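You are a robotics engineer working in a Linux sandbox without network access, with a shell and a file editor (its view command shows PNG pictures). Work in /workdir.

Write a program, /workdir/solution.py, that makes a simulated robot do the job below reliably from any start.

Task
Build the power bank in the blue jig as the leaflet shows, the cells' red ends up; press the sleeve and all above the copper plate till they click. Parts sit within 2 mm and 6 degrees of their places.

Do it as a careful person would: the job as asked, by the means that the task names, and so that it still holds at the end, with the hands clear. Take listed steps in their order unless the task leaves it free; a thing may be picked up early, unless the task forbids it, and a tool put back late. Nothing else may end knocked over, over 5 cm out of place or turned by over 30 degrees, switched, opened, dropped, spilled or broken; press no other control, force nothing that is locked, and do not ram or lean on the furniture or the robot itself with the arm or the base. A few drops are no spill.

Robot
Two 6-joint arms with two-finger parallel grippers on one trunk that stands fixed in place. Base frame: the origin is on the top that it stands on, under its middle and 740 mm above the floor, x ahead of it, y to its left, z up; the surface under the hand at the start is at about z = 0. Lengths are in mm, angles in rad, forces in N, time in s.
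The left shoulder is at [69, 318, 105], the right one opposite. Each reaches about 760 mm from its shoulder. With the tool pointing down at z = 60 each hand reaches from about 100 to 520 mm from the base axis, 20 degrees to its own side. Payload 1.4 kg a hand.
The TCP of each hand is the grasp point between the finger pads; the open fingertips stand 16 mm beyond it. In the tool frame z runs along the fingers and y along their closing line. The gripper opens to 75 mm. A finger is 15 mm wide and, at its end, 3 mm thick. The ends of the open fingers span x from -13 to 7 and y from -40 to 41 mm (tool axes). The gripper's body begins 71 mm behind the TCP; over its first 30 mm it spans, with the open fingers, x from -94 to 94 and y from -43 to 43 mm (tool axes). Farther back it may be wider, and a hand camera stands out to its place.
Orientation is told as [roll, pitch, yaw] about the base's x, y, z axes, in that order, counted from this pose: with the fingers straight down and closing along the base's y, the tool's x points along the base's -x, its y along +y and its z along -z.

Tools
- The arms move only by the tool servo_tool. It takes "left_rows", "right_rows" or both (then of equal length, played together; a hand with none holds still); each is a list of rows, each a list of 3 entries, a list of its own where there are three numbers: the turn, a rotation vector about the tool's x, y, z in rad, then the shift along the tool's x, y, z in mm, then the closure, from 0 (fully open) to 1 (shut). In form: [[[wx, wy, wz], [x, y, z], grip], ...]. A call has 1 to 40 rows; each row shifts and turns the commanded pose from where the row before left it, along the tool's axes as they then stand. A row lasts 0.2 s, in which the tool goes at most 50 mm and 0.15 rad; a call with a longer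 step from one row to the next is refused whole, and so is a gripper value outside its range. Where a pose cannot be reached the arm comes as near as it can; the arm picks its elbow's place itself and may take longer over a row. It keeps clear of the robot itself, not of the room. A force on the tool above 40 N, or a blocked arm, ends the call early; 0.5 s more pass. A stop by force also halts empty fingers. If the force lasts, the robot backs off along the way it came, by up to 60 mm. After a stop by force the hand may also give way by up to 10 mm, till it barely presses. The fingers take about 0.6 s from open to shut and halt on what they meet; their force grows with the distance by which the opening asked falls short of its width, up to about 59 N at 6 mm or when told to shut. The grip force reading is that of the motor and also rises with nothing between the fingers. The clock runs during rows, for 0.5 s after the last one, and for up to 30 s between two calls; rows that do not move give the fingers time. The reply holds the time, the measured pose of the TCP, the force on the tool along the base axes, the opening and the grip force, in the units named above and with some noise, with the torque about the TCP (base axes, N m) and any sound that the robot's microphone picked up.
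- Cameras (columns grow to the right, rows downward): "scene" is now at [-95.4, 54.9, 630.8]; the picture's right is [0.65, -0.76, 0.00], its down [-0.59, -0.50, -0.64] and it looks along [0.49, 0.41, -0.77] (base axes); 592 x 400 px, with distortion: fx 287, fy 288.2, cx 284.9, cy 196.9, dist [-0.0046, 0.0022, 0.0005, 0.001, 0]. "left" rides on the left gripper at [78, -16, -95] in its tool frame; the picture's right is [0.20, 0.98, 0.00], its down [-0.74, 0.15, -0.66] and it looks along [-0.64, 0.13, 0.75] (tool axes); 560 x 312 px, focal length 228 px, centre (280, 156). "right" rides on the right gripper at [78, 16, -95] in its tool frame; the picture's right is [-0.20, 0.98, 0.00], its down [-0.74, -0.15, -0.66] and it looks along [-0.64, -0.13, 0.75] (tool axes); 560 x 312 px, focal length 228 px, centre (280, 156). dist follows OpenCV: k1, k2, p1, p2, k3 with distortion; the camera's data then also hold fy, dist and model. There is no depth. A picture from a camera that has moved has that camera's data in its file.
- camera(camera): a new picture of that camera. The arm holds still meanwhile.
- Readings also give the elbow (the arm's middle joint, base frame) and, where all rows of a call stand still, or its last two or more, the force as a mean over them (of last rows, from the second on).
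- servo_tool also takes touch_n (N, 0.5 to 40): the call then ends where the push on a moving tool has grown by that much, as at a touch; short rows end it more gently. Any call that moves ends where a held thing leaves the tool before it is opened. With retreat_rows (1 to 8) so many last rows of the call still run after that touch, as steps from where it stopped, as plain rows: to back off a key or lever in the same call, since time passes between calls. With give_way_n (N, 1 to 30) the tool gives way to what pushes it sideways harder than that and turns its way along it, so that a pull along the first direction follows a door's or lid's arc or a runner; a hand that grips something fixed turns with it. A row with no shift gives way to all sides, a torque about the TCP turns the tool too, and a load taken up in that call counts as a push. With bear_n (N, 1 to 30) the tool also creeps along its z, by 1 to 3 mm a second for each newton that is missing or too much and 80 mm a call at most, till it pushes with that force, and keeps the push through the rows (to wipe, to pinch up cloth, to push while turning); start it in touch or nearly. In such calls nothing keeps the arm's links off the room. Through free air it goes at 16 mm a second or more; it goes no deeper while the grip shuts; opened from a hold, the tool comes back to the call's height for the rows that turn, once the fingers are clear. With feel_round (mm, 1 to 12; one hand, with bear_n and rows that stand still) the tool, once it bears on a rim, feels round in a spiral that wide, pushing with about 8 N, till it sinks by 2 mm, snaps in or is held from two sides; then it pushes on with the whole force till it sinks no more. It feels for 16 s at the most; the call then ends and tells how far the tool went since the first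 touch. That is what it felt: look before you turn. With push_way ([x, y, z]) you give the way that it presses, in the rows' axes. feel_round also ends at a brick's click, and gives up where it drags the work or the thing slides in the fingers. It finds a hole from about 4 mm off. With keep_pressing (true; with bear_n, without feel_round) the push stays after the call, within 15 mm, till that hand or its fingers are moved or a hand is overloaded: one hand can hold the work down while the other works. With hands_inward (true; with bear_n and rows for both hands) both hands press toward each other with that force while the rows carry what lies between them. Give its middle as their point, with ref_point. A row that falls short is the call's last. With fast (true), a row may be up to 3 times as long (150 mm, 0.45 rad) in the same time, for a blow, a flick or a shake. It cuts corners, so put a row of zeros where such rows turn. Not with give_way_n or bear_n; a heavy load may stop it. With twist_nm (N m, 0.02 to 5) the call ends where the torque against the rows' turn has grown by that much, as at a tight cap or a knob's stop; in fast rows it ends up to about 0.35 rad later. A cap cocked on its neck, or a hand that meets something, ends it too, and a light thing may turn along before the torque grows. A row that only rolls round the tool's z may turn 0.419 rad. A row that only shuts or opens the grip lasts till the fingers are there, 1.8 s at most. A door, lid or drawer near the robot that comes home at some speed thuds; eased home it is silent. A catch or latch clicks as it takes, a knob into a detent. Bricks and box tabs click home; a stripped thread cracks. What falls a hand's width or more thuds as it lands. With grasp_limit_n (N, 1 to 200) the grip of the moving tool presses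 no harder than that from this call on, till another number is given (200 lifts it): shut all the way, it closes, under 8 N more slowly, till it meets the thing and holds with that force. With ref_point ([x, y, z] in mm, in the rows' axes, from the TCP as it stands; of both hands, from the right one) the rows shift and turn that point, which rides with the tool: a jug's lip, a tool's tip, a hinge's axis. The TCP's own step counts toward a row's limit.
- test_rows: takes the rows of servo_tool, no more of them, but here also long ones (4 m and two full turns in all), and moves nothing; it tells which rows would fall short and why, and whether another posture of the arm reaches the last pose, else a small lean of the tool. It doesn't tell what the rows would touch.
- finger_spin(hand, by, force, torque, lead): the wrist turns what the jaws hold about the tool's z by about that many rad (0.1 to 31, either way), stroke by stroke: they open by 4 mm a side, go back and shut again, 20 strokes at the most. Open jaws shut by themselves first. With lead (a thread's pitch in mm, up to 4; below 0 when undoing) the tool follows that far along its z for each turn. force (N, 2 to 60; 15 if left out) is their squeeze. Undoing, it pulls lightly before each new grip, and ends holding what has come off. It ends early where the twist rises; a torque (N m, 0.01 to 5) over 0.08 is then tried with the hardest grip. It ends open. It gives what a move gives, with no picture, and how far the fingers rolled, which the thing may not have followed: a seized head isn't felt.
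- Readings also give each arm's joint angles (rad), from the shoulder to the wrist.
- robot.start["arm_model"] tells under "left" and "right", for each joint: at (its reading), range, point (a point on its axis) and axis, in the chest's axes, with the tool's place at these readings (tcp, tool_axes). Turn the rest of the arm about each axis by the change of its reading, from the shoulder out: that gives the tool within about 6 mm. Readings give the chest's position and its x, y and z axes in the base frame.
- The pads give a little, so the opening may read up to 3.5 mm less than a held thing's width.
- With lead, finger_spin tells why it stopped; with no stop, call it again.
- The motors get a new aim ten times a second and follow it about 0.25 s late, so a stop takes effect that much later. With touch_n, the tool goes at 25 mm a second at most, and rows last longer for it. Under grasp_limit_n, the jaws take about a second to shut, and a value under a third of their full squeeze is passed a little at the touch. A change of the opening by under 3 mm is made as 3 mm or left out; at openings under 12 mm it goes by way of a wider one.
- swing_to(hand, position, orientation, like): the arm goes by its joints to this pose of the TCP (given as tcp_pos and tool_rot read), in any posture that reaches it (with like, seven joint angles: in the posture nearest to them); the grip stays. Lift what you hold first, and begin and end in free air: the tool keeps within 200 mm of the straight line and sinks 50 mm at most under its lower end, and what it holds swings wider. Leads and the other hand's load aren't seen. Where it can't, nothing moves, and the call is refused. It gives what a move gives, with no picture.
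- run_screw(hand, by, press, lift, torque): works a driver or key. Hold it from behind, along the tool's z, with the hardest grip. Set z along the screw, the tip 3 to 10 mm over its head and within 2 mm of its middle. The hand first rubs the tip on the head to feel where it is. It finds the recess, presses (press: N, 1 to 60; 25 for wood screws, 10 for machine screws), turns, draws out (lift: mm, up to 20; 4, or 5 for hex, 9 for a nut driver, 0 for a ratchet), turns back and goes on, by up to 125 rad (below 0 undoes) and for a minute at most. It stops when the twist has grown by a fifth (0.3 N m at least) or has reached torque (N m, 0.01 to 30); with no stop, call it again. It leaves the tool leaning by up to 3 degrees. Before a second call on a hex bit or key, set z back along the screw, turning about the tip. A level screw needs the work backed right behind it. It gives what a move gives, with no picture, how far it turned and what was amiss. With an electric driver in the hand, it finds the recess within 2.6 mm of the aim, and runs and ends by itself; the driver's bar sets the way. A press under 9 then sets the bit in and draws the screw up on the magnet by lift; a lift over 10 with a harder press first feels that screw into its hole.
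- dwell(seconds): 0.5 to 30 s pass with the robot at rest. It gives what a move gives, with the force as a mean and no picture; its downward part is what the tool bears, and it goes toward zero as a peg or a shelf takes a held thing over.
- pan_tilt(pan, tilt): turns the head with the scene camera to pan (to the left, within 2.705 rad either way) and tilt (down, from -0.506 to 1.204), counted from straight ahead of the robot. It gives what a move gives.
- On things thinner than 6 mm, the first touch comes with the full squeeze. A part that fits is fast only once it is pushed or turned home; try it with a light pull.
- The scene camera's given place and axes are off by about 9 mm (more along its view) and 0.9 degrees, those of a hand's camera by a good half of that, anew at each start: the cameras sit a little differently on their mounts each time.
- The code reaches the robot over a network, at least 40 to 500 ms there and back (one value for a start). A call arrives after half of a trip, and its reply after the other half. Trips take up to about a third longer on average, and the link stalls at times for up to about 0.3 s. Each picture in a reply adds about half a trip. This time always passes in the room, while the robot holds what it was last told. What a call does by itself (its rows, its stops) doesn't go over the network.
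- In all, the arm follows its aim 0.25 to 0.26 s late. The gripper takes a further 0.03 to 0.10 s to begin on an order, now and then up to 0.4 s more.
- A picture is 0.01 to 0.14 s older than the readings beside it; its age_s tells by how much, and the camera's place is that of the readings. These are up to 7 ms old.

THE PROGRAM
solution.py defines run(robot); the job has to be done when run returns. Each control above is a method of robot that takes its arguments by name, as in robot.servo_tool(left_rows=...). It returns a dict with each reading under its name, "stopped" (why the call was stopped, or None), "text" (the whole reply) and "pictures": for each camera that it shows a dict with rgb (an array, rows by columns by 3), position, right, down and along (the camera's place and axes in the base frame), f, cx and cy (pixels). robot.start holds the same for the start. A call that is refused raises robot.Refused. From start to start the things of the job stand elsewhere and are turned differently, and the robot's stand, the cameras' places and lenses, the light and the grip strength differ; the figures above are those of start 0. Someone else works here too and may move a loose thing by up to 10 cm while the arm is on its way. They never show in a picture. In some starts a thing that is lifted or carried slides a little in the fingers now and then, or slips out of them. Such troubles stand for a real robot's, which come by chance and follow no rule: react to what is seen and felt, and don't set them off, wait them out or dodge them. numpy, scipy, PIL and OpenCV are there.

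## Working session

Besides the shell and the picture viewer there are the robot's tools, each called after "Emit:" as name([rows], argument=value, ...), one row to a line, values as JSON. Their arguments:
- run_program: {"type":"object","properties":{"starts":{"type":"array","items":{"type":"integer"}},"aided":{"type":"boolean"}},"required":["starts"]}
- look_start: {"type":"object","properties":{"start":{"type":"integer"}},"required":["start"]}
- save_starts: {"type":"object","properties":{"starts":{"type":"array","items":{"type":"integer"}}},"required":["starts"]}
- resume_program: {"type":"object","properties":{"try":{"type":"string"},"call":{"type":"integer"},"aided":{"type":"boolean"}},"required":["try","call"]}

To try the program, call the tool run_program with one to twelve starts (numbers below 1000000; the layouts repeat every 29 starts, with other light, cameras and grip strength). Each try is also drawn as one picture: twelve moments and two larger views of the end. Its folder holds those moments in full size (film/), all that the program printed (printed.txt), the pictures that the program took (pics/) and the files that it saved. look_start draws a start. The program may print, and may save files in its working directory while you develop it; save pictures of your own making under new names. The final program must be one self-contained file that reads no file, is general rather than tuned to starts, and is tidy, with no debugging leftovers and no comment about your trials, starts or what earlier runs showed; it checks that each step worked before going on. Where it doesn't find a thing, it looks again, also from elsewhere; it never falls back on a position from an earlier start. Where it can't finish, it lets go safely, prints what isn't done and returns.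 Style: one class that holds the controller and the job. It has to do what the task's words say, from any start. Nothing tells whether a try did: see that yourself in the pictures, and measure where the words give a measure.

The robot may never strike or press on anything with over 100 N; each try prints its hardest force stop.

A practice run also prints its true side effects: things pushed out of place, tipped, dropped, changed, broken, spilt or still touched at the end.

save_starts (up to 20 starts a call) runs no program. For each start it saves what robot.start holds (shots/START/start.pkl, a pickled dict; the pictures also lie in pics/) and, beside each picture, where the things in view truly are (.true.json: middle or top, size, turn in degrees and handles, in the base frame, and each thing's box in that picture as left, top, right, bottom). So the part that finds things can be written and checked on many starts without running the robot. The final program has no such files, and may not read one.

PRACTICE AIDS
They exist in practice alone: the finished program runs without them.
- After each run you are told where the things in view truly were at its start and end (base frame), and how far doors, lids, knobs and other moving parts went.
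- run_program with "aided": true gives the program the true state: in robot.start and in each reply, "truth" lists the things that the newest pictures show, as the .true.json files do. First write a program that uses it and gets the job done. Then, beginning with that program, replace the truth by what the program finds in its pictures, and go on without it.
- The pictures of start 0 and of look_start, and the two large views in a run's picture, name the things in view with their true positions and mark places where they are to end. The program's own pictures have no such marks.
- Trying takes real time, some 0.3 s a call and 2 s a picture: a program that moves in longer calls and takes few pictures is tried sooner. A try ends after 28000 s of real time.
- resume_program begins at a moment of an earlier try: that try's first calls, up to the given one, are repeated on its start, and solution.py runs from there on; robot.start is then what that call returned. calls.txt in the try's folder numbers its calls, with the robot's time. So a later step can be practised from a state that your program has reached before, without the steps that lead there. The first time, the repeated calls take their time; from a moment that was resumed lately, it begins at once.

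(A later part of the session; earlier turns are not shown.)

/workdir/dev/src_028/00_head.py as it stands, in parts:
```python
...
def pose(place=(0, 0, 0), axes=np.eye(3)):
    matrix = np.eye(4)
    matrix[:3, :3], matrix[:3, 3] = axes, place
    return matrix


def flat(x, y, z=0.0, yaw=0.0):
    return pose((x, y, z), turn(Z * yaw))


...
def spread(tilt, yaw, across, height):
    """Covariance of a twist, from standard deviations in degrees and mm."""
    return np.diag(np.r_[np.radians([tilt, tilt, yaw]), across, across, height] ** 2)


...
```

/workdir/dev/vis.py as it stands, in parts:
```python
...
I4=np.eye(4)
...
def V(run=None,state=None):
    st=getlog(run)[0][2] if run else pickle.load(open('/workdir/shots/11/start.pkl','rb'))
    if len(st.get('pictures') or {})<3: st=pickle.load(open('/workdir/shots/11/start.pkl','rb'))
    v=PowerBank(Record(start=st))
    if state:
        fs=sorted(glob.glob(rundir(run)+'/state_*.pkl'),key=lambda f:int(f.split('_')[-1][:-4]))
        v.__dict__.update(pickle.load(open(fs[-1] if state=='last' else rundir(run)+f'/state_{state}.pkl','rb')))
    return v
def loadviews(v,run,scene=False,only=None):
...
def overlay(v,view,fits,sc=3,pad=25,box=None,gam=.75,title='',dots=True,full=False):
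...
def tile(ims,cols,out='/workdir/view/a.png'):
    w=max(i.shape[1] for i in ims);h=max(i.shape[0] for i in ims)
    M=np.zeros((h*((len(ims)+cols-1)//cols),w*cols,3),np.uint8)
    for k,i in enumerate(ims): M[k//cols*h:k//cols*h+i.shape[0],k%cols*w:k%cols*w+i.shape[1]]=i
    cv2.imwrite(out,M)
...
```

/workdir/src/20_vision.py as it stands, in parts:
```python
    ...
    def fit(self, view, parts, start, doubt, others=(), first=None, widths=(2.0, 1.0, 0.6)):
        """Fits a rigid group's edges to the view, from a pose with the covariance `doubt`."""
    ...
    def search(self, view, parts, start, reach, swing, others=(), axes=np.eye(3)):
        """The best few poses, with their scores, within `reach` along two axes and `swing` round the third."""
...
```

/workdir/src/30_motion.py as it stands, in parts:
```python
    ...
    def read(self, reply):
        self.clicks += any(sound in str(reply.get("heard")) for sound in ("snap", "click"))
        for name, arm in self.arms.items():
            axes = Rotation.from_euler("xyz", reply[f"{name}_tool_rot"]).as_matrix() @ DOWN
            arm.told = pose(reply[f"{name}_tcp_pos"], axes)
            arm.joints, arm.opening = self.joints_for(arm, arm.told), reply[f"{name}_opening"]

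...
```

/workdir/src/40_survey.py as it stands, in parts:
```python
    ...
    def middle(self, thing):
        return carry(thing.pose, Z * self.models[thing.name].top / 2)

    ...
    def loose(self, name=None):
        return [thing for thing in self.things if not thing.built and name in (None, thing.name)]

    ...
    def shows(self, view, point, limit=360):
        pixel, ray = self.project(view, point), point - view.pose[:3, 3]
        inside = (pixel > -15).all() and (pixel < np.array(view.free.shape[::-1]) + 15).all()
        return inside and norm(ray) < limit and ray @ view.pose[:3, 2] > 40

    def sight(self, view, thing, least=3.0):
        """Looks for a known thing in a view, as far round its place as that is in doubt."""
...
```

```bash
cd /workdir && cat src/40_survey.py
```

```text
    # ------------------------------------------------------------------ things

    def add(self, name, place, loft=0.3, wobble=0.0, built=False, free=100.0):
        """Enters a thing, with the doubt in its height, tilt and place. Records compare by their number."""
        self.count += 1
        self.things.append(Record(number=self.count, name=name, pose=place, level=place[2, 3], loft=loft,
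                                  wobble=wobble, free=free, proof=1.0, built=built, slot=None, looks=0))
        return self.things[-1]

    def middle(self, thing):
        return carry(thing.pose, Z * self.models[thing.name].top / 2)

    def around(self, thing=None):
        """The other things, as shapes that may hide one."""
        posts = [("post", pose(place)) for place in [np.zeros(3)] + [arm.base for arm in self.arms.values()]]
        return posts + [(other.name, other.pose) for other in self.things if other is not thing and other.name not in ("tray", "foot")]

    def missing(self):
        """The names of the parts of which too few are known for sure."""
        names = [thing.name for thing in self.things if thing.proof >= SURE]
        return [name for name in PARTS if names.count(name) < (len(HOLES) if name == "cell" else 1)]

    def loose(self, name=None):
        return [thing for thing in self.things if not thing.built and name in (None, thing.name)]

    def tall(self):
        """The names of the loose parts that could be in the hand's way wherever someone puts them."""
        return [thing.name for thing in self.loose() if self.models[thing.name].top > 20]

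    def look(self, arm):
        view = self.view_of(arm.name, self.robot.camera(camera=arm.name)["pictures"][arm.name])
        view.joints = self.joints_for(arm, view.told @ inverse(arm.mount))
        view.opening = arm.opening + 1.6 * bool(arm.held)
        arm.joints = view.joints
        self.place_view(view)
        self.mask_fingers(view)
        return view

    def shows(self, view, point, limit=360):
        pixel, ray = self.project(view, point), point - view.pose[:3, 3]
        inside = (pixel > -15).all() and (pixel < np.array(view.free.shape[::-1]) + 15).all()
        return inside and norm(ray) < limit and ray @ view.pose[:3, 2] > 40

    def sight(self, view, thing, least=3.0):
        """Looks for a known thing in a view, as far round its place as that is in doubt."""
        parts, doubt = [(thing.name, np.eye(4))], self.doubt_in(view, thing)
        reach = 2.5 * np.sqrt(np.diag(doubt)[3:].max())
        others = self.before(view, parts, thing.pose, self.around(thing), reach)
        first, widths = thing.pose, (2, 1, 0.6)
        if max(reach, least) > 3:
            swing = 0 if self.models[thing.name].radius < 15 else min(2.5 * doubt[2, 2] ** 0.5, 0.25)
            doubt = doubt + spread(0, least / 2, least / 2, 0)
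            first = self.locate(view, parts, first, doubt, np.clip(reach, least, 70), swing, others).pose
            widths = (3, 2, 1, 0.6) if reach > 20 else widths
        found = self.grade(view, parts, self.fit(view, parts, thing.pose, doubt, others, first, widths), others)
        nearness = np.clip((400 - norm(self.middle(thing) - view.pose[:3, 3])) / 170, 0, 1)
        found.proof = max(found.quality - self.models[thing.name].fair, -0.2) * nearness * np.clip(2 * found.share - 0.7, 0, 1)
        return found

    def review(self, view, things):
        """Sights things in a view; what it confirms gains proof and serves the calibration."""
        for thing in things:
            if self.shows(view, self.middle(thing)):
                found = self.sight(view, thing, 20 if thing.name == "foot" else 3)
                self.say("  sight", thing.name, thing.number, found.score, found.fill, found.quality, found.share, gap(thing.pose, found.pose)[2:] * [57, 1, 1, 1])
                thing.proof = min(thing.proof + found.proof * (not thing.built), 1.0)
                if (found.share > 0.4 or found.count > 60) and found.quality > self.models[thing.name].fair + 0.03:
                    self.note(view, thing, found)
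                elif found.share > 0.5 and not thing.built:
                    view.denied.append(thing)
                if thing.proof < 0:
                    self.things.remove(thing)
        if view.seen:
            self.calibrate()
            self.place_view(view)

    def cover(self, view, mask, points, margin=2):
        """Blanks the hull of some points in a mask of the view."""
        points = points[(points - view.pose[:3, 3]) @ view.pose[:3, 2] > 15]
        if len(points) > 2:
            hull = cv2.convexHull(np.int32(np.rint(self.project(view, points))))
            cv2.fillConvexPoly(mask, hull, 0)
            cv2.polylines(mask, [hull], True, 0, 2 * margin)

    def unexplained(self, view, name, colour):
        """A mask of where in a view a patch of a colour may tell of another part of one kind."""
        mask, corners = view.free.copy(), np.array(list(itertools.product((-1, 1), repeat=3)))
        for place, half, _ in self.fixtures(self.arms[view.camera]) if colour in NEUTRAL else ():
            if max(half) < 400:
                edges = np.linspace(corners * (1, 1, -1), corners, 8).reshape(-1, 3)
                self.cover(view, mask, carry(place, edges * half * (0.85, 0.85, 1)), 0)
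        for thing in self.things:
            model = self.models[thing.name]
            rival = thing.name != name and model.radius * model.top < 300 and not thing.built
            solid = thing.name not in BEARERS or thing.name == "foot" and colour == "black"
            if solid and thing.proof >= SURE and not rival and thing not in view.denied:
                self.cover(view, mask, carry(thing.pose, model.skin))
        return mask

    def blobs(self, view, colour, mask, least=6):
        """The pixels of each patch of a colour, the largest first."""
        patches = np.uint8(self.colour_map(view, colour) > 0.6) & mask
        if colour == "grey":
            patches = cv2.morphologyEx(patches, cv2.MORPH_OPEN, np.ones((7, 7)))
        count, labels, stats, _ = cv2.connectedComponentsWithStats(patches)
        large = sorted((k for k in range(1, count) if stats[k, 4] >= least), key=lambda k: -stats[k, 4])
        return [np.argwhere(labels == k)[:, ::-1] for k in large[:40]]

    def tipped(self, name, point, yaw, tilt=np.pi / 2):
        """The pose of a round part that rests with its middle over a point and its top tilted toward a yaw."""
        model = self.models[name]
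        height = (model.half[0] - 1) * np.sin(tilt) + model.top / 2 * abs(np.cos(tilt))
        return flat(*point, yaw) @ pose(Z * height, turn(Y * tilt)) @ pose(-Z * model.top / 2)

    def guesses(self, view, name, blob, height):
        """The poses that a patch suggests for a part, each with how far to search in yaw."""
        part = PARTS[name]
        spot = self.unproject(view, blob.mean(0), part.level + height)[:2]
        points = np.array([self.unproject(view, pixel, part.level + min(height, 9))[:2] for pixel in blob[::len(blob) // 60 + 1]])
        axis, centre = np.linalg.eigh(np.cov(points.T))[1][:, 1], (*points.mean(0), 0)
        yaw = np.arctan2(axis[1], axis[0])
        if part.turns:
            yaw -= np.pi / 2 * (name == "port cover")
            swing = np.pi / 2 if height > 15 else 0.35
            return [(flat(*spot, part.level, yaw + k * np.pi), swing) for k in range(3 - part.turns)]
        standing = [flat(*spot)] + [self.swapped(name, flat(*spot))] * (name in self.dropped and name in MARKS)
        return [(place, 0) for place in standing + (self.fallen(name, centre, yaw) if height < 40 else [])]

    def fallen(self, name, point, yaw):
        """The ways in which a round part may lie or lean over a point."""
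        places = [self.tipped(name, point, yaw + k * np.pi / 5) for k in range(0, 10, 5 if name == "cell" else 1)]
        return places + [self.tipped(name, point, k * np.pi / 3, 0.6) for k in range(6 * (name == "indicator"))]

    def on_table(self, point, eye=None):
        """Whether a point is on the job's part of the table and, seen from an eye, not behind a leaflet."""
        line = np.linspace(np.r_[point[:2], 5], eye, 12) if eye is not None else np.r_[point[:2], 5][None]
        return (-60 < point[0] < self.jig.pose[0, 3] + 340 and -400 < point[1] - self.jig.pose[1, 3] < 560
                and self.measure(self.boxes(self.walls), line).min() > -8)

    def discover(self, view, name):
        """Looks for more parts of one kind in the unexplained parts of a view."""
        part, model = PARTS[name], self.models[name]
        for colour, height, size in part.cues:
            mask = self.unexplained(view, name, colour)
            for blob in self.blobs(view, colour, mask):
                spot = self.unproject(view, blob.mean(0), part.level + height)
                ray = spot - view.pose[:3, 3]
                extent = np.sqrt(len(blob) * (unit(ray) @ view.pose[:3, 2]) ** 3) * norm(ray) / view.f
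                if not (0.5 < extent / size < 1.7 and norm(ray) < 330 and self.on_table(spot, view.pose[:3, 3])) or self.lookup(mask, blob).mean() < 0.5:
                    continue
                self.try_out(view, name, self.guesses(view, name, blob, height), 4 if model.radius < 15 else 10 + height / 3, mask)

    def best_fits(self, view, name, guesses, reach):
        """The fits of the most promising guesses at a part, the best first."""
        parts, (loft, wobble) = [(name, np.eye(4))], self.unrest(name)
        others = self.before(view, parts, guesses[0][0], self.around(), 40)
        others = [other for other in others if other[0] != name or norm(gap(other[1], guesses[0][0])[3:]) > 12]
        offers = [offer for place, swing in guesses
                  for offer in self.search(view, parts, place, reach, swing, others)[:3 if swing else 1]]
        fits = [self.grade(view, parts, self.fit(view, parts, place, spread(wobble + 0.3, 20, 10, loft + 0.7), others), others)
                for score, place in sorted(offers, key=lambda offer: -offer[0])[:4] if score > 0.15]
        return sorted((found for found in fits if found.share > 0.6), key=lambda found: -found.quality)

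    def small(self, name):
        return self.models[name].radius < 15 and name != "cell"

    def unrest(self, name):
        """By how many mm and degrees a loose part may be off its level and off the plumb."""
        return (4.0, 4.0) if self.small(name) else (1.0 if PARTS[name].level else 0.3, 0.0)

    def try_out(self, view, name, guesses, reach, mask):
        """Fits the most promising guesses at a part and claims the best of them."""
        model, fits = self.models[name], self.best_fits(view, name, guesses, reach)
        self.say("  guess", name, [(round(float(f.quality), 2), f.pose[:3, 3].round(), float(f.pose[2, 2].round(1))) for f in fits[:2]])
        for found in fits[:3]:
            if name in MARKS and self.upended(found) and self.wrong_end([view], name, found.pose):
                found.pose = self.swapped(name, found.pose)
            if found.quality > max(model.fair + 0.05, 0.8 * fits[0].quality) and self.claim(name, found.pose):
                self.cover(view, mask, carry(found.pose, model.skin))

    def rested(self, name, place, level):
        """The pose on a level support that is nearest to a fitted one."""
        tilt = np.arccos(np.clip(place[2, 2], -1, 1))
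        if tilt > 2.5:
            return self.swapped(name, self.rested(name, self.swapped(name, place), level))
        if tilt < (0.42 if name == "indicator" else 0.9):
            return flat(*place[:2, 3], level, yaw_of(place))
        middle = carry(place, Z * self.models[name].top / 2)
        return self.tipped(name, (*middle[:2], level), np.arctan2(place[1, 2], place[0, 2]), tilt if tilt < 0.9 else np.pi / 2)

    def weigh(self, thing):
        """A thing's fits in all kept views that show it, and the proof that they add up to."""
        fits = [(view, self.sight(view, thing)) for view in self.views if self.shows(view, self.middle(thing))]
        return fits, sum(found.proof for _, found in fits)

    def clash(self, first, second):
        """Whether two things would take up the same room."""
        small, large = sorted((first, second), key=lambda thing: self.models[thing.name].radius)
        if large.name == "tray" and small.name != "tray" or large.name in BEARERS and self.models[small.name].radius < 15:
            return False
        model = self.models[large.name]
        beyond = np.abs(carry(inverse(large.pose), self.middle(small)) - Z * model.top / 2) - np.r_[model.half, model.top / 2 + 10]
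        return beyond.max() < 0.4 * min(self.models[small.name].half)

    def unlikely(self, thing):
        """Whether a part is where its like has proved false, or belongs on the tray and is far from it."""
        def near(others, distance):
            return [norm(self.middle(other) - self.middle(thing)) < distance for other in others]

        kept = PARTS[thing.name].level and thing.name not in self.dropped
        return (sum(near([other for other in self.suspects if other.name == thing.name], 12)) > 1
                or kept and not all(near([other for other in self.things if other.name == "tray"], 240)))

    def claim(self, name, place):
        """Enters a newly fitted part, unless the kept views deny it or favour another in its room."""
        known = self.things
        thing = self.add(name, self.rested(name, place, PARTS[name].level), *self.unrest(name))
        rivals = [other for other in known[:-1] if self.clash(thing, other)]
        self.things = rest = [other for other in known[:-1] if other not in rivals]
        fits, proof = self.weigh(thing)
        if proof < 0.03 or self.unlikely(thing) or any(other.built or self.weigh(other)[1] > proof - 0.02 for other in rivals):
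            self.things = known[:-1]
            return False
        self.things, thing.proof = rest + [thing], min(proof, 1.0)
        for other in rivals:
            other.proof = -1
        for view, found in fits:
            if found.proof > 0:
                self.note(view, thing, found)
        self.calibrate(1)
        self.say("  NEW", name, thing.number, proof, self.middle(thing), thing.pose[2, 2], [(o.name, o.number) for o in rivals])
        return True

    def scan(self, view, but=None):
        """Takes from a view all that it tells of the arm's errors and of the things on the table, but for one."""
        things = [thing for thing in self.things if thing not in self.stack[1:] and thing is not but]
        for large in (True, False):
            self.review(view, [thing for thing in things if (self.models[thing.name].radius > 30) == large])
        self.views = self.views[-17:] + [view]
        self.interest *= 1 - 0.85 * self.coverage(view, self.table, True)
        for name in sorted({*self.missing(), *self.tall(), *(thing.name for thing in view.denied)}, key=lambda name: -self.models[name].radius * self.models[name].top):
            self.discover(view, name)
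        for kept in self.views:
            self.place_view(kept)
            kept.maps = {key: value for key, value in kept.maps.items() if key == "edges"}
        for first, second in itertools.combinations(self.things, 2):
            if first.name == second.name and min(first.proof, second.proof) >= 0 and not second.built and self.clash(first, second):
                weaker = min(first, second, key=lambda thing: thing.proof + thing.built)
                weaker.proof = -1
                self.things.remove(weaker)

    # ------------------------------------------------------------------ survey

    def find_jig(self, views):
        fits = []
        for view in views:
            for blob in self.blobs(view, "blue", view.free, 250)[:6]:
                place = self.unproject(view, blob.mean(0), 10)
                if 100 < place[0] < 450:
                    fits.append(self.locate(view, [("jig", np.eye(4))], flat(*place[:2], 0, -np.pi / 2),
                                            spread(1, 10, 20, 8), 25, 0.2))
        best = max(fits, key=lambda found: found.score * found.share, default=None)
        if best is None or best.score < 0.25:
            return None
        return self.add("jig", flat(*best.pose[:2, 3], 0, yaw_of(best.pose)), 0.1, built=True)

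    def find_walls(self, views, margin):
        """Boxes for the wall at the table's left end and for the leaflets that lean at its back."""
        x, y = self.jig.pose[:2, 3]
        ahead, across = np.arange(x + 170, x + 400, 2.0), np.arange(y - 1000, y + 800, 4.0)
        grid = np.dstack([*np.meshgrid(ahead, across, indexing="ij"), np.zeros((len(ahead), len(across)))])
        maps = {colour: np.max([cv2.remap(self.colour_map(view, colour), np.float32(self.project(view, grid)), None, cv2.INTER_LINEAR)
                                for view in views], 0) > 0.5 for colour in ("paper", "wood")}
        wall = max(across[maps["wood"].mean(0) > 0.3].max(initial=0), y + 450)
        boxes = [(pose((0, wall - margin + 490, 0)), (2000, 500, 2000), 0)]
        paper = cv2.morphologyEx(np.uint8(maps["paper"] & (across < wall - 30)), cv2.MORPH_OPEN, np.ones((2, 2)))
        count, labels, stats, _ = cv2.connectedComponentsWithStats(cv2.morphologyEx(paper, cv2.MORPH_CLOSE, np.ones((9, 9))))
        for label in np.flatnonzero((stats[:, 2] > 40) & (stats[:, 1] + stats[:, 3] == len(ahead)) & (np.arange(count) > 0)):
            hull = cv2.convexHull(np.argwhere(labels == label)[:, ::-1])
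            sheet = cv2.fillConvexPoly(np.zeros_like(paper), hull, 1) > 0
            foot = np.where(sheet.any(0), ahead[sheet.argmax(0)], np.inf)
            front = foot < np.percentile(foot[sheet.any(0)], 25) + 14
            slope, offset = np.polyfit(across[front], foot[front], 1)
            low, high = across[front][[0, -1]]
            low, high = (low, max(high, low + LEAFLET_WIDTH)) if high > y else (min(low, high - LEAFLET_WIDTH), high)
            place = flat(offset + slope * (low + high) / 2, (low + high) / 2, 0, -slope) @ pose(axes=turn(Y * LEAFLET_LEAN))
            boxes.append((place @ pose((60 - margin, 0, 190)), (60, (high - low) / 2 + margin + 15, 200), 0))
        return boxes

    def viewpoint(self, arm, target, distance):
        """A random posture, or None, from which the camera has a point in front of the fingers."""
        outward = unit((target - arm.base) * (1, 1, 0))
        spot = carry(self.mount_of(arm), unit(np.array([0, -0.28, 1])) * distance)
        yaw, lean, roll = self.chance.uniform((-1.7, -0.3, -0.25), (1.7, 0.8, 0.25))
        axes = turn(np.cross(outward, Z) * lean) @ turn(outward * roll) @ turn(Z * (np.arctan2(*outward[1::-1]) + yaw)) @ DOWN
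        return self.reach(arm, pose(target - axes @ spot, axes), 0.08)

    def sight_fingers(self, view):
        free, view.free = view.free, np.ones_like(view.free)
        parts, doubt = [("fingers", np.eye(4))], spread(0.8, 0.8, 6, 6)
        fits = [self.fit(view, parts, view.tool, doubt, first=first, widths=(3, 2, 1, 0.6))
                for _, first in self.search(view, parts, view.tool, 14, 0, axes=view.pose[:3, :3])]
        found, view.free = max(fits, key=lambda found: found.score), free
        if found.score > 0.5:
            self.note(view, None, found)

    def study(self, arm):
        """Calibrates an arm on pictures of the jig and of its own fingers, which it returns."""
        views, target = [], self.jig.pose[:3, 3]
        for distance in (330, 270, 230, 200, 200):
            boxes, margin = self.obstacles(arm), min(self.slop(arm), 45) + 22
            postures = []
            for extra in np.repeat(np.arange(0, 200, 20), 60):
                joints = self.viewpoint(arm, target, distance + extra)
                if joints is not None and self.room(arm, joints, boxes, CRUISE - 19) > margin:
                    postures.append(joints)
                    if len(postures) == (25 if views else 1):
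                        break
            postures.sort(key=lambda joints: -min([norm((joints - view.joints) * (2, 1, 1, 1, 2, 0.6)) for view in views] + [9]))
            if any(self.travel(arm, joints) for joints in postures[:4]):
                views.append(self.look(arm))
                self.learn(views[-1])
        arm.last, arm.studied = views[-1], True
        return views

    def learn(self, view):
        self.sight_fingers(view)
        found = self.sight(view, self.jig)
        if found.quality > 0.27 and found.share > 0.4:
            self.note(view, self.jig, found)
        self.calibrate(3)

    def rescan(self, view):
        """Scans a view that was taken before its arm was calibrated."""
        self.place_view(view)
        self.mask_fingers(view)
        view.seen[:] = [seen for seen in view.seen if not seen.thing]
        self.sightings = [sighting for sighting in self.sightings if sighting.seen]
        self.scan(view)

    def coverage(self, view, points, exact=False):
        """How well a view shows each point of the table, from 0 to 1; exactly, with what hides them."""
        rays = points - view.pose[:3, 3]
        pixels = self.project(view, points)
        shown = ((pixels > 12) & (pixels < np.array(view.free.shape[::-1]) - 12)).all(1)
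        shown &= (self.lookup(view.free, pixels) > 0) & (-rays[:, 2] > 0.5 * norm(rays)) & (rays @ view.pose[:3, 2] > 50)
        for name, place in self.around() if exact else ():
            if self.models[name].radius > 30 and self.models[name].top > 20:
                chosen = shown & (norm(points[:, :2] - place[:2, 3]) > 20)
                shown[chosen] = ~self.hides(name, place, view.pose[:3, 3], points[chosen])
        return shown * np.clip((360 - norm(rays)) / 130, 0, 1)

    def preview(self, arm, joints):
        """What is known beforehand of the view at some readings."""
        place = self.tool_at(arm, joints) @ self.mount_of(arm)
        return Record(pose=place, f=arm.last.f, centre=arm.last.centre, free=arm.last.free)

    def go_round(self, arm, thing, usual):
        """Takes the camera where it sees an end of a lying thing, or another side than at the usual readings."""
        middle, boxes, offers = self.middle(thing), self.obstacles(arm), []
        known = unit(self.preview(arm, usual).pose[:3, 3] - middle)
        for distance in self.chance.uniform(175, 240, 300):
            joints = self.viewpoint(arm, middle, distance)
            if joints is not None:
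                view = self.preview(arm, joints)
                ray = unit(view.pose[:3, 3] - middle)
                worth = min(abs(ray @ thing.pose[:3, 2]), 0.7) if self.lying(thing) else min(norm(ray - known), 0.55)
                worth *= self.coverage(view, middle[None], True)[0]
                offers.append((worth - 0.04 * norm(joints - usual) - distance / 1000, joints))
        offers.sort(key=lambda offer: -offer[0])
        free = (joints for _, joints in offers if self.room(arm, joints, boxes, CRUISE - 27) > 25)
        return any(self.travel(arm, joints) for joints in itertools.islice(free, 3))

    def best_views(self, arm, points, interest):
        """The postures of an arm that show most of what is of interest, each with its worth."""
        boxes, offers = self.obstacles(arm), []
        for target in points[self.chance.choice(len(points), 300, p=interest / interest.sum())]:
            joints = self.viewpoint(arm, target, self.chance.uniform(170, 280))
            if joints is not None:
                view = self.preview(arm, joints)
                offers.append((self.coverage(view, points) @ interest, joints, view))
        offers.sort(key=lambda offer: -offer[0])
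        free = (offer for offer in offers if self.room(arm, offer[1], boxes, CRUISE - 28) > 28)
        return [(self.coverage(view, points, True) @ interest, arm, joints) for _, joints, view in itertools.islice(free, 6)]

    def use(self, arm):
        """Parks the other arm."""
        for other in self.arms.values():
            if other is not arm:
                self.park(other)
        self.busy = arm

    def explore(self, names, limit=40):
        """Looks at the least known parts of the table until no part of these names is missing."""
        for _ in range(limit):
            if not set(names) & set(self.missing()):
                break
            doubtful = [thing for thing in self.loose() if thing.proof < SURE and thing.name in self.missing()]
            points = np.vstack([self.table] + [self.middle(thing) + Z * self.models[thing.name].top / 4 for thing in doubtful])
            interest = np.r_[self.interest, [(20 + 200 * thing.proof) * 0.5 ** thing.looks for thing in doubtful]] + 1e-6
            offers = [offer for arm in self.arms.values() for offer in self.best_views(arm, points, interest)]
            for worth, arm, joints in sorted(offers, key=lambda offer: -offer[0] * (1.5 if offer[1] is self.busy else 1)):
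                self.use(arm)
                if self.travel(arm, joints):
                    break
            view = self.look(self.busy)
            self.say("explore", self.busy.name, worth, self.interest.sum(), self.missing(), [(t.name, round(float(t.proof), 2)) for t in doubtful])
            for thing in doubtful:
                thing.looks += self.coverage(view, self.middle(thing)[None])[0]
            self.scan(view)
        return not set(names) & set(self.missing())

    def anchor(self, scenes, margin):
        """Gives the scene camera's views their poses by the large known things, and finds the walls anew."""
        parts = [(thing.name, inverse(self.jig.pose) @ thing.pose) for thing in self.things if self.models[thing.name].radius > 30]
        for view in scenes:
            found = self.locate(view, parts, self.jig.pose, spread(1, 1, 12, 10), 30, 0.0)
            found = self.fit(view, parts, self.jig.pose, spread(1, 1, 12, 10), first=found.pose)
            self.say("anchor", found.score, gap(self.jig.pose, found.pose) * [57, 57, 57, 1, 1, 1])
            if found.score > 0.25:
                view.pose = self.jig.pose @ inverse(found.pose) @ view.pose
        self.walls = self.find_walls(scenes, margin)

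    def find_furniture(self, scenes):
        """Enters the rack and the trays, which low fingers could meet; the next job's tray is kept clear of."""
        for name, offset in (("rack", (-185, 15)), ("next tray", (415, 30))):
            fits = [self.locate(view, [(name, np.eye(4))], self.jig.pose @ flat(*offset), spread(0.3, 20, 50, 0.5), 80, 0.4, self.around())
                    for view in scenes]
            found = max(fits, key=lambda found: found.score * found.share)
            self.say(name, found.score, found.quality, found.pose[:3, 3])
            if found.score > 0.33 and name == "rack":
                self.add(name, self.rested(name, found.pose, 0), built=True)
            elif found.score > 0.33:
                place = self.rested(name, found.pose, 0)
                self.walls += [(raised(place, 4), (75, 110, 4), 0), (raised(place, 12), (60, 100, 12), 0)]
        for plate in self.loose("copper plate")[:1]:
            yaw = wrap(yaw_of(plate.pose) + np.pi / 2, np.pi) - np.pi / 2
            self.add("tray", flat(*plate.pose[:2, 3], 0, yaw) @ flat(35, 0), built=True)

    def survey(self):
        """Finds the jig, calibrates both arms and finds all parts; False if there is no jig."""
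        for arm in self.arms.values():
            self.park(arm)
        scenes = []
        for pans in ((0.55, -0.45), (0.1, 1.0, -0.9)):
            for pan in pans if not self.jig else ():
                self.robot.pan_tilt(pan=pan, tilt=0.95)
                scenes.append(self.view_of("scene", self.robot.camera(camera="scene")["pictures"]["scene"]))
            self.jig = self.jig or self.find_jig(scenes)
        if not self.jig:
            return False
        x, y = self.jig.pose[:2, 3]
        self.stack, self.walls = [self.jig], self.find_walls(scenes, 25)
        self.table = np.array([(a, b, 10) for a in np.arange(-15, x + 300, 15) for b in np.arange(y - 370, y + 520, 15) if self.on_table((a, b))], float)
        self.interest = np.exp(-norm(self.table - (x + 40, y + 40, 10)) / 400)
        views = []
        for arm in sorted(self.arms.values(), key=lambda arm: -norm(arm.base - self.jig.pose[:3, 3])):
            self.use(arm)
            views += self.study(arm)
        for arm in self.arms.values():
            self.add("foot", pose(arm.base), 0.5, built=True, free=0.01)
        for view in views[::-1]:
            self.rescan(view)
        self.anchor(scenes, 8)
        self.explore(PARTS)
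        self.anchor(scenes, 3)
        self.find_furniture(scenes)
        for thing in filter(self.unlikely, self.loose()):
            self.forget(thing, 0)
            self.explore([thing.name], 10)
        self.say([(t.name, self.middle(t).round().tolist(), round(float(t.proof), 2)) for t in self.things])
        return True
```

```bash
cd /workdir && sed -n '/def fit(/,/def search(/p' src/20_vision.py | cut -c1-170; grep -n "PLAN top cap\|PLAN board" -A14 runs/030_start130/log.txt | grep "PIC\|spot\|PLAN" | head -12
```

```text
    def fit(self, view, parts, start, doubt, others=(), first=None, widths=(2.0, 1.0, 0.6)):
        """Fits a rigid group's edges to the view, from a pose with the covariance `doubt`."""
        place = start if first is None else first
        prior = np.diag(np.r_[np.zeros(6), BLEED ** -2])
        prior[:6, :6] = np.linalg.inv(doubt)
        found = Record(pose=place, doubt=doubt, weight=np.zeros((6, 6)), score=0.0, share=0.0, count=0)
        for width in widths:
            seen = self.seen_edges(view, parts, place, others)
            if len(seen.rows) < 6:
                return found
            offsets, merit = self.edge_offers(view, seen, np.ceil(2 * width + 1))
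            slopes, shift = np.c_[self.slopes(view, seen, place[:3, 3]), seen.rows[:, 10]], np.zeros(7)
            noise = 0.35 ** 2 * max(1.0, len(slopes) / 30)
            for _ in range(4):
                pull = merit * np.exp(-0.5 * ((offsets - (slopes @ shift)[:, None]) / width) ** 2)
                best = np.arange(len(pull)), pull.argmax(1)
                weight = slopes.T * pull[best] @ slopes / noise
                shift = np.linalg.solve(weight + prior, slopes.T @ (pull[best] * offsets[best]) / noise
                                        + prior[:, :6] @ gap(place, start))
            place = nudge(place, shift[:6])
        weight = weight[:6, :6] - np.outer(weight[6, :6], weight[6, :6]) / (weight[6, 6] + prior[6, 6])
        return Record(pose=place, doubt=np.linalg.inv(weight + prior[:6, :6]), weight=weight, share=seen.share,
                      score=pull[best].sum() / np.where(seen.rows[:, 10] > 0, 1, 0.7).sum(),
                      count=len(slopes), seen=seen, pull=pull[best], miss=offsets[best] - slopes @ shift)

    def search(self, view, parts, start, reach, swing, others=(), axes=np.eye(3)):
881:PLAN board left 6.25 [397.05  58.27  16.09] [ 0.  0. -1.] 57
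882-   #378 PIC 108 left
887-  spot board 0.65 1.0 [-0.06  0.   -0.07 -0.75 -0.66  0.6 ]
888-   #380 PIC 109 left
889-  spot board 0.63 1.0 [-0.1  -0.05 -0.01 -0.27 -0.58  0.86]
895-   #389 PIC 110 left
1175:PLAN top cap left 6.62 [445.42 231.43  -0.62] [ 0.  0. -1.] 73
1176-   #645 PIC 155 left
1180-  spot top cap 0.54 0.96 [ 0.01 -0.01 -0.28  0.14 -1.01 -0.27]
1181-   #647 PIC 156 left
1182-  spot top cap 0.47 1.0 [ 0.02  0.04 -0.17  0.05 -0.28 -0.38]
1185-   #653 PIC 157 left
```

```bash
cd /workdir && cat > /tmp/t2.py <<'E'
exec(open('/workdir/dev/vis.py').read())
import re
ims=[]
for d in sorted(glob.glob('/workdir/runs/030_*')):
    run=d.split('/')[-1];txt=open(d+'/log.txt').read()
    for name,prev in (('top cap','indicator'),('board','copper plate')):
        m=re.search(r'MARK (\d+) built '+prev,txt)
        if not m: continue
        v=V(run,int(m.group(1)))
        pics=[int(x) for x in re.findall(r'PIC (\d+)',txt[m.end():])[:2]]
        thing=v.loose(name)[0];out=[]
        for w in loadviews(v,run,only=pics):
            if not v.shows(w,v.middle(thing)): continue
            f=v.sight(w,thing)
            parts=[(name,I4)]
            a,b=[v.fit(w,parts,f.pose@flat(0,0,0,k),spread(.5,1,1,1)) for k in (0,np.pi)]
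            out.append('%.2f/%.2f n%d'%(a.score,b.score,a.count))
            if name=='top cap' and run[-3:] in('130','148'): ims+= [overlay(v,w,[a],box=(400,300),title=run)]
        print(run,name,out)
cv2.imwrite('/workdir/view/a.png',tile(ims,2) if 'tile' in globals() else 0)
E
grep -n "def tile" -A8 dev/vis.py; python /tmp/t2.py
```

```text
52:def tile(ims,cols,out='/workdir/view/a.png'):
53-    w=max(i.shape[1] for i in ims);h=max(i.shape[0] for i in ims)
54-    M=np.zeros((h*((len(ims)+cols-1)//cols),w*cols,3),np.uint8)
55-    for k,i in enumerate(ims): M[k//cols*h:k//cols*h+i.shape[0],k%cols*w:k%cols*w+i.shape[1]]=i
56-    cv2.imwrite(out,M)
57-def upgrade(v):
58-    for h,a in v.arms.items():
59-        if len(a.errors)==16: a.errors=np.r_[a.errors[:10],0,0,0,a.errors[10:]];a.slot=ERRORS*(h=='right')
60-    for s in v.sightings:
030_start120 top cap ['0.85/0.65 n389', '0.81/0.62 n394']
030_start120 board ['0.70/0.34 n506', '0.69/0.32 n518']
030_start122 top cap ['0.84/0.62 n388', '0.74/0.59 n394']
030_start122 board ['0.65/0.32 n502', '0.66/0.28 n510']
030_start123 top cap ['0.84/0.59 n342', '0.74/0.54 n404']
030_start123 board ['0.79/0.38 n506', '0.72/0.36 n541']
030_start124 top cap ['0.80/0.62 n362', '0.78/0.63 n422']
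030_start124 board ['0.71/0.33 n506', '0.65/0.35 n554']
030_start125 top cap ['0.80/0.57 n328', '0.72/0.61 n399']
030_start125 board ['0.71/0.34 n486', '0.70/0.33 n520']
030_start130 top cap ['0.61/0.84 n375', '0.58/0.75 n412']
030_start130 board ['0.71/0.33 n506', '0.69/0.31 n518']
030_start135 top cap ['0.85/0.63 n355', '0.80/0.60 n415']
030_start135 board ['0.70/0.32 n494', '0.71/0.37 n506']
030_start142 top cap ['0.86/0.61 n346', '0.75/0.58 n396']
030_start142 board ['0.78/0.36 n494', '0.75/0.37 n524']
030_start148 top cap ['0.62/0.83 n389', '0.60/0.74 n396']
030_start148 board ['0.75/0.33 n502', '0.70/0.34 n535']Traceback (most recent call last):
  File "/tmp/t2.py", line 20, in <module>
    cv2.imwrite('/workdir/view/a.png',tile(ims,2) if 'tile' in globals() else 0)
    ~~~~~~~~~~~^^^^^^^^^^^^^^^^^^^^^^^^^^^^^^^^^^^^^^^^^^^^^^^^^^^^^^^^^^^^^^^^^
cv2.error: OpenCV(4.12.0) /io/opencv/modules/imgcodecs/src/loadsave.cpp:1146: error: (-215:Assertion failed) !_img.empty() in function 'imwrite'
```

```bash
cd /workdir && grep -n "built cell\|SHIFT\|PLAN cell\|NOWAY\|NEW cell" runs/030_start128/log.txt | head -50 | cut -c1-150; cat src/45_plan.py
```

```text
16:  NEW cell frame 4 0.12 [380.62 124.66  36.95] 1.0 []
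20:  NEW cell 5 0.22 [70.67 61.22 32.48] 1.0 []
22:  NEW cell 6 0.18 [136.06 -60.57   8.9 ] 0.0 []
78:  NEW cell 22 0.42 [114.88 108.16  32.48] 1.0 []
139:  NEW cell 36 0.23 [124.32 255.71  32.4 ] 1.0 []
151:  NEW cell 38 0.29 [140.86 -33.32  32.5 ] 1.0 []
153:  NEW cell 39 0.15 [141.51 -74.06  32.5 ] 1.0 []
234:  NEW cell frame 43 1.21 [361.57 150.51  36.93] 1.0 [('cell frame', 4)]
236:  NEW cell 46 0.28 [285.77 338.56  32.46] 1.0 []
238:  NEW cell 47 0.35 [338.62 236.08  32.51] 1.0 []
242:  NEW cell 50 0.14 [485.52 334.9    8.92] 0.0 []
276:  NEW cell 56 0.34 [285.59 339.35  32.29] 1.0 [('cell', 46)]
291:  NEW cell 60 0.17 [477.7  312.74  32.34] 1.0 []
293:  NEW cell 61 0.16 [477.69 312.73  32.34] 1.0 [('cell', 60)]
773:SHIFT indicator [373.99  20.56   2.73] ('left', np.float64(23.62488551849759), array([150.  , 172.07,   0.  ]), np.float64(1.0), array([-0.41,  0.
916:PLAN cell frame left 7.27 [371.96 146.54  -0.48] [ 0.  0. -1.] 62.3
967:== MARK 223 built cell frame cpu 124 wall 737 rss 358
968:PLAN cell right 7.65 [151.74 -37.25  -0.01] [ 0.28  0.   -0.96] 35.3
999:== MARK 247 built cell cpu 127 wall 793 rss 358
1000:PLAN cell left 8.36 [152.39 -77.94  -0.06] [ 0.14  0.   -0.99] 35.3
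1026:== MARK 267 built cell cpu 129 wall 840 rss 359
1027:PLAN cell left 5.96 [127.69 106.33   0.14] [ 0.14  0.   -0.99] 35.3
1055:== MARK 285 built cell cpu 132 wall 880 rss 359
1056:PLAN cell left 10.36 [83.99 59.65  0.54] [ 0.14  0.   -0.99] 35.3
1078:== MARK 303 built cell cpu 135 wall 921 rss 359
1079:PLAN cell left 7.95 [349.78 232.86  -0.38] [ 0.14  0.   -0.99] 35.3
1090:  NOWAY
1094:PLAN cell left 8.58 [349.48 232.42   0.  ] [ 0.14  0.   -0.99] 35.3
1106:  NOWAY
1110:PLAN cell left 10.83 [349.27 231.72   0.  ] [ 0.41  0.   -0.91] 35.3
1135:== MARK 353 built cell cpu 141 wall 1026 rss 360
1136:PLAN cell left 9.17 [297.41 335.75  -0.2 ] [ 0.28  0.   -0.96] 35.3
1160:== MARK 373 built cell cpu 144 wall 1089 rss 361
1161:PLAN cell left 7.78 [476.19 315.6   -0.42] [ 0.28  0.   -0.96] 35.3
1181:== MARK 391 built cell cpu 146 wall 1134 rss 361
1182:SHIFT cell [135.3  251.84   0.01] None
1193:  NEW cell 137 0.37 [138.43 253.02  32.52] 1.0 []
1219:SHIFT cell [136.31 251.83   0.39] None
1510:  NEW cell 172 0.13 [152.35 262.63   9.17] 0.0 []
1542:  NEW cell 175 0.3 [134.5  252.66  32.45] 1.0 []
1552:SHIFT cell [135.45 252.38   0.25] None
1563:  NEW cell 178 0.36 [135.84 253.76  32.34] -1.0 []
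1575:SHIFT cell [135.96 252.24  65.13] None
1831:  NEW cell 212 0.8 [154.16 268.67  10.2 ] 0.0 []
1832:SHIFT cell [129.84 247.11  10.2 ] ('left', np.float64(10.454996145577631), array([150.  ,   7.07,   0.  ]), np.float64(1.0), array([ 0.85,  0.  ,
1860:  NEW cell 214 0.09 [145.1  264.03   8.9 ] 0.0 []
2197:  NEW cell 248 0.33 [135.88 250.32  32.51] 1.0 []
2228:SHIFT cell [136.23 251.     0.19] None
2237:  NEW cell 249 0.44 [135.29 252.16  32.49] 1.0 []
2251:SHIFT cell [135.74 251.75   0.18] None

    # ------------------------------------------------------------------ planning

    @staticmethod
    def lying(thing):
        return abs(thing.pose[2, 2]) < 0.5

    @staticmethod
    def upended(thing):
        return thing.pose[2, 2] < -0.5

    def swapped(self, name, place):
        """A round part's pose with its ends swapped."""
        return place @ pose(Z * self.models[name].top, DOWN)

    def spins(self, name, place):
        """The poses in which a part is the same as in this one, for all that is known, and a hand can close on it level."""
        turns = PARTS[name].turns or (24 if abs(place[2, 2]) > 0.97 else 2)
        spins = [place @ flat(0, 0, 0, 2 * np.pi * k / turns) for k in range(turns)]
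        if name == "button" and abs(place[2, 2]) < 0.5 and not self.button_tried:
            spins += [self.swapped(name, spin) for spin in spins]
        return spins

    def starts_of(self, thing):
        """The poses in which a part may be taken, with their cost: a round one yields to fingers that close askew."""
        skews = [(0, np.zeros(3))]
        if self.lying(thing):
            skews = [(7 * bool(yaw) + 5 * bool(roll), (yaw, 0, roll)) for yaw in (0, -0.35, 0.35) for roll in (0, -0.22, 0.22)]
        elif thing.name in SMALL and thing.pose[2, 2] > 0.97:
            skews += [(10, X * roll) for roll in (-0.21, 0.21)]
        half = Z * self.models[thing.name].top / 2
        return [(cost, place @ pose(half, turn(skew)) @ pose(-half))
                for place in self.spins(thing.name, thing.pose) for cost, skew in skews]

    @staticmethod
    def grasp(place, angle, width, cost):
        """The fingertips at a place on a part, closing along its y and tilted from its z about that line."""
        return Record(tool=place @ pose(axes=turn(Y * angle) @ DOWN) @ pose(-TIP), width=width, cost=cost)

    def upright_grasps(self, name):
        part = PARTS[name]
        holds = [(flat(0, 0, part.tip, np.pi / 2 * (name == "port cover")), part.width, 0)]
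        if name == "bottom cap":
            holds += [(flat(0, y, 2.5), 5, 12) for y in (-25.5, 25.5)]
        if part.turns == 1:
            holds += [(flat(0, 0, part.tip, np.pi), part.width, 0)]
        return [self.grasp(place @ pose(Z * 6 * abs(np.sin(angle))), angle, width, cost + more * (1 + (part.level > 0)))
                for place, width, cost in holds for tilt, more in {0: 0, 8: 0.5, 16: 2, 24: 5, 32: 10}.items()
                for angle in np.radians(sorted({-tilt, tilt}))]

    def lying_grasps(self, name, tilts, share=0.6):
        """Grasps of a round part whose x points up or down, at some tilts from its axis."""
        width, top = PARTS[name].width, self.models[name].top
        return [self.grasp(pose((np.sign(angle) * max(2 + 6 * abs(np.cos(angle)) - width / 2, -4), 0, share * top)), angle, width, cost)
                for tilt, cost in tilts.items() for angle in np.radians([-tilt, tilt])]

    def end_grasps(self, name):
        """Grasps of a lying round part by its ends."""
        width, top = PARTS[name].width, self.models[name].top
        return [self.grasp(pose((width / 2 - 2 - 6 * np.sin(abs(angle)), 0, top / 2), np.c_[-way * Y, way * Z, -X]), angle, top, 3 + 4 * abs(angle))
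                for way in (-1, 1) for angle in np.radians([0, -20, 20, -31, 31, -42, 42])]

    def strain(self, arm, place, grasp, rise=15):
        """What speaks against an arm's having a grasp on a part at a pose and rising straight from there."""
        tool, postures = place @ grasp.tool, []
        for height in (-4, rise):
            postures.append(self.reach(arm, raised(tool, height), 0.03, min(grasp.width + 11, 75)))
            if postures[-1] is None:
                return np.inf
        margins = np.minimum(postures - JOINT_LOW, JOINT_HIGH - postures).min(0)
        cramped = 0.15 * max(25 - self.guard(arm, postures[0], grasp.width), 0)
        return cramped + 10 * np.maximum(0.25 - margins, 0).sum() + norm(tool[:3, 3] - arm.base) / 150 + abs(postures[0][5])

    def clearance(self, arm, tool, opening, boxes, heights):
        """The least room of the empty hand at some heights on its way up from a pose."""
        room = np.inf
        for step in np.diff(heights, prepend=0):
            tool = self.lifted(arm, tool, step, opening)
            if tool is None or room < -7:
                return -99
            balls = self.balls_of(arm, self.reach(arm, tool, 0.0, opening), opening)
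            tips = balls[:, 3] + norm(balls[:, :3] - tool[:3, 3]) < 25
            room = min(room, self.distances(boxes, balls).min(), (balls[:, 2] - balls[:, 3] + 5 * tips).min() - 2)
        return room

    def cheapest(self, arm, places, grasp, rise, weigh, limit):
        """The best of a part's poses for a grasp, by their cost, the arm's strain and a dearer weighing."""
        offers = [(cost + self.strain(arm, place, grasp, rise), place) for cost, place in places if cost < limit]
        best = Record(cost=np.inf)
        for cost, place in sorted(offers, key=lambda offer: offer[0])[:40]:
            if cost < min(best.cost, limit):
                more, opening = weigh(place @ grasp.tool)
                more += self.failed(arm, place @ grasp.tool)
                if cost + more < best.cost:
                    best = Record(cost=cost + more, place=place, opening=opening)
        return best

    def weigh_pick(self, arm, tool, width, boxes):
        """What speaks against bringing open fingers down round a width, and the best opening for it."""
        rooms = {}
        for opening in (min(width + extra, 75) for extra in (17, 11, 7)):
            rooms[opening] = self.clearance(arm, tool, opening, boxes, (2.5, 10, 25, 55, 85))
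            if not -7 < rooms[opening] < (opening - width) / 2 - 3.5:
                break
        opening = max(rooms, key=rooms.get)
        return (0.6 * max(6 - rooms[opening], 0) ** 2 if rooms[opening] > 1 else np.inf), opening

    def stop_over(self, arm, tool, width, boxes):
        """How far over a pose the hand has to stay for its fingers to be free of all that stands there."""
        heights = (height for height in np.r_[0:8:1.0, 8:25:2.0]
                   if self.clearance(arm, tool, width + 3, boxes, (height + 0.5,)) > 0.3)
        return next(heights, np.inf)

    def weigh_put(self, arm, tool, width, boxes, slack):
        """What speaks against letting go of a part at most `slack` over its place, and the opening for it."""
        height, opening = self.stop_over(arm, tool, width, boxes) if slack else 0, min(width + (7 if slack else 16), 75)
        heights = height + np.array([4, 15, 40] if slack else [0.5, 15, 50, 85])
        room = self.clearance(arm, tool, opening, boxes, heights) if height <= slack else -1
        return (0.3 * height + 0.4 * max(4 + 2 * (not slack) - room, 0) ** 2 if room > 0.5 else np.inf), opening

    def failed(self, arm, tool):
        """What speaks against a pose near which the arm has failed before."""
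        return sum(6 for name, other in self.failures if name == arm.name and norm(gap(tool, other) * (60, 60, 60, 1, 1, 1)) < 14)

    def best_pick(self, arm, grasp, places, boxes, limit):
        return self.cheapest(arm, places, grasp, 15, lambda tool: self.weigh_pick(arm, tool, grasp.width, boxes), limit)

    def best_put(self, arm, grasp, places, boxes, rise, slack, limit):
        return self.cheapest(arm, places, grasp, rise, lambda tool: self.weigh_put(arm, tool, grasp.width, boxes, slack), limit)

    def plan(self, thing, grasps, targets, rise=15, slack=0.0, berth=0.0):
        """The best arm, grasp and pair of poses to take a part to one of some targets, or None."""
        thing.pose = raised(thing.pose, max(-1 - self.level_of(thing.name, thing.pose), 0))
        best, starts = Record(cost=PLAN_LIMIT), self.starts_of(thing)
        for arm in self.arms.values():
            boxes, without = self.obstacles(arm), self.obstacles(arm, [thing], berth)
            for grasp in sorted(grasps, key=lambda grasp: grasp.cost):
                cost = grasp.cost + (arm is not self.busy)
                pick = self.best_pick(arm, grasp, starts, boxes, best.cost - cost - 1)
                put = self.best_put(arm, grasp, targets, without, rise, slack, best.cost - cost - pick.cost)
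                if cost + pick.cost + put.cost < best.cost:
                    best = Record(cost=cost + pick.cost + put.cost, thing=thing, arm=arm, grasp=grasp, pick=pick, put=put,
                                  refused=False)
        return best if best.cost < PLAN_LIMIT else None

    def seat_of(self, name, hole=(0, 0, 0)):
        """Where a part belongs, whether or not the parts under it are there yet."""
        base = self.jig.pose if PARTS[name].on == "jig" else self.seat_of(PARTS[name].on)
        return base @ pose(np.add(PARTS[name].seat, hole))

    def stack_top(self):
        return max(thing.pose[2, 3] + self.models[thing.name].top for thing in self.stack)

    def plan_seating(self, thing, seat, berth=7.0):
        """A plan that takes a part straight to its seat, with room to rub it in, or None."""
        if self.lying(thing) or self.upended(thing):
            return None
        part = PARTS[thing.name]
        rise = max(self.stack_top() - seat[2, 3] if thing.name in ("cell", "sleeve") else 0, part.entry) + 10
        targets = [(0, place) for place in self.spins(thing.name, seat)]
        return self.plan(thing, self.upright_grasps(thing.name), targets, rise, max(part.entry - 1.5, 1), berth)

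    def free_spots(self, thing):
        """Some spots of bare table near the jig, well apart, each with what speaks against it."""
        boxes = self.boxes([(other.pose @ place, half, corner) for other in self.things if other is not thing
                            for place, half, corner in self.models[other.name].boxes] + self.fixtures(self.busy))
        room = self.measure(boxes, self.table * (1, 1, 0.3)).min(0) - self.models[thing.name].radius
        away = self.table[:, :2] - self.jig.pose[:2, 3]
        costs = 0.15 * np.maximum(55 - room, 0) + norm(away) / 150 + 10 * self.interest
        spots = []
        for index in np.argsort(costs):
            point = self.table[index, :2]
            fair = room[index] > 14 and -250 < away[index, 1] < 400 and 110 < point[0] < self.jig.pose[0, 3] + 170
            if fair and len(spots) < 14 and all(norm(point - other) > 44 for _, other in spots):
                spots.append((costs[index], point))
        return spots

    def plan_standing(self, thing):
        """A plan that stands a part on a free spot from which one of the arms can seat it, or None."""
        name, part, lying = thing.name, PARTS[thing.name], self.lying(thing)
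        if part.level and name != "port cover" or self.upended(thing):
            return None
        seats = self.spins(name, self.seat_of(name))
        onward = [(arm, grasp, grasp.cost + min(self.strain(arm, seat, grasp, part.entry + 10) for seat in seats))
                  for arm in self.arms.values() for grasp in self.upright_grasps(name) if grasp.cost < 5]
        onward = sorted((way for way in onward if way[2] < np.inf), key=lambda way: way[2])[:6]
        leans = {0: 0, 10: 0.5, 17: 1.5, 24: 5} if lying and name != "cell" else {0: 0}
        targets = []
        for cost, point in self.free_spots(thing):
            yaws = np.arange(12) * np.pi / 6
            ways = [min((more + self.strain(arm, flat(*point, 0, yaw), grasp) for arm, grasp, more in onward), default=np.inf) for yaw in yaws]
            for index, yaw in enumerate(yaws):
                way = min(ways[index::12] if part.turns == 1 else ways[index % 6::6] if part.turns else ways)
                targets += [(cost + way + more, self.tipped(name, (*point, 0), yaw, np.radians(lean)) @ flat(0, 0, 0, spin))
                            for lean, more in leans.items() for spin in ((0, np.pi) if lean else (0,)) if way < np.inf]
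        return self.plan(thing, self.lying_grasps(name, RAISING) if lying else self.upright_grasps(name), targets)

    def plan_laying(self, thing):
        """A plan that lays a lying or upended round part on a free spot where it is easy to raise, or None."""
        name, targets = thing.name, []
        if PARTS[name].turns or thing.pose[2, 2] > 0.5:
            return None
        if self.upended(thing):
            grasps = self.lying_grasps(name, {172: 2, 160: 0, 148: 1, 136: 4})
            grasps += self.lying_grasps(name, {180 - tilt: cost for tilt, cost in RAISING.items()}, 0.4) * (name == "cell")
            leans = {90: 0, 104: 0.5, 116: 2} if name in ("button", "torch") else {90: 0}
        else:
            grasps = self.lying_grasps(name, {90 + tilt: (tilt / 18) ** 2 for tilt in range(-36, 37, 9)}) + self.end_grasps(name)
            leans = {90: 0}
        arms = [(arm, self.obstacles(arm, [thing])) for arm in self.arms.values()]
        for (cost, point), yaw in itertools.product(self.free_spots(thing), np.arange(12) * np.pi / 6):
            spins = [(0, spin) for spin in self.spins(name, self.tipped(name, (*point, 0), yaw))]
            way = 9
            for (arm, boxes), grasp in itertools.product(arms, self.lying_grasps(name, {60: 0})):
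                way = min(way, self.best_pick(arm, grasp, spins, boxes, way).cost)
            targets += [(cost + way + more, self.tipped(name, (*point, 0), yaw, np.radians(lean)) @ flat(0, 0, 0, spin))
                        for lean, more in leans.items() for spin in (0, np.pi) if way < 9]
        return self.plan(thing, grasps, targets)
```

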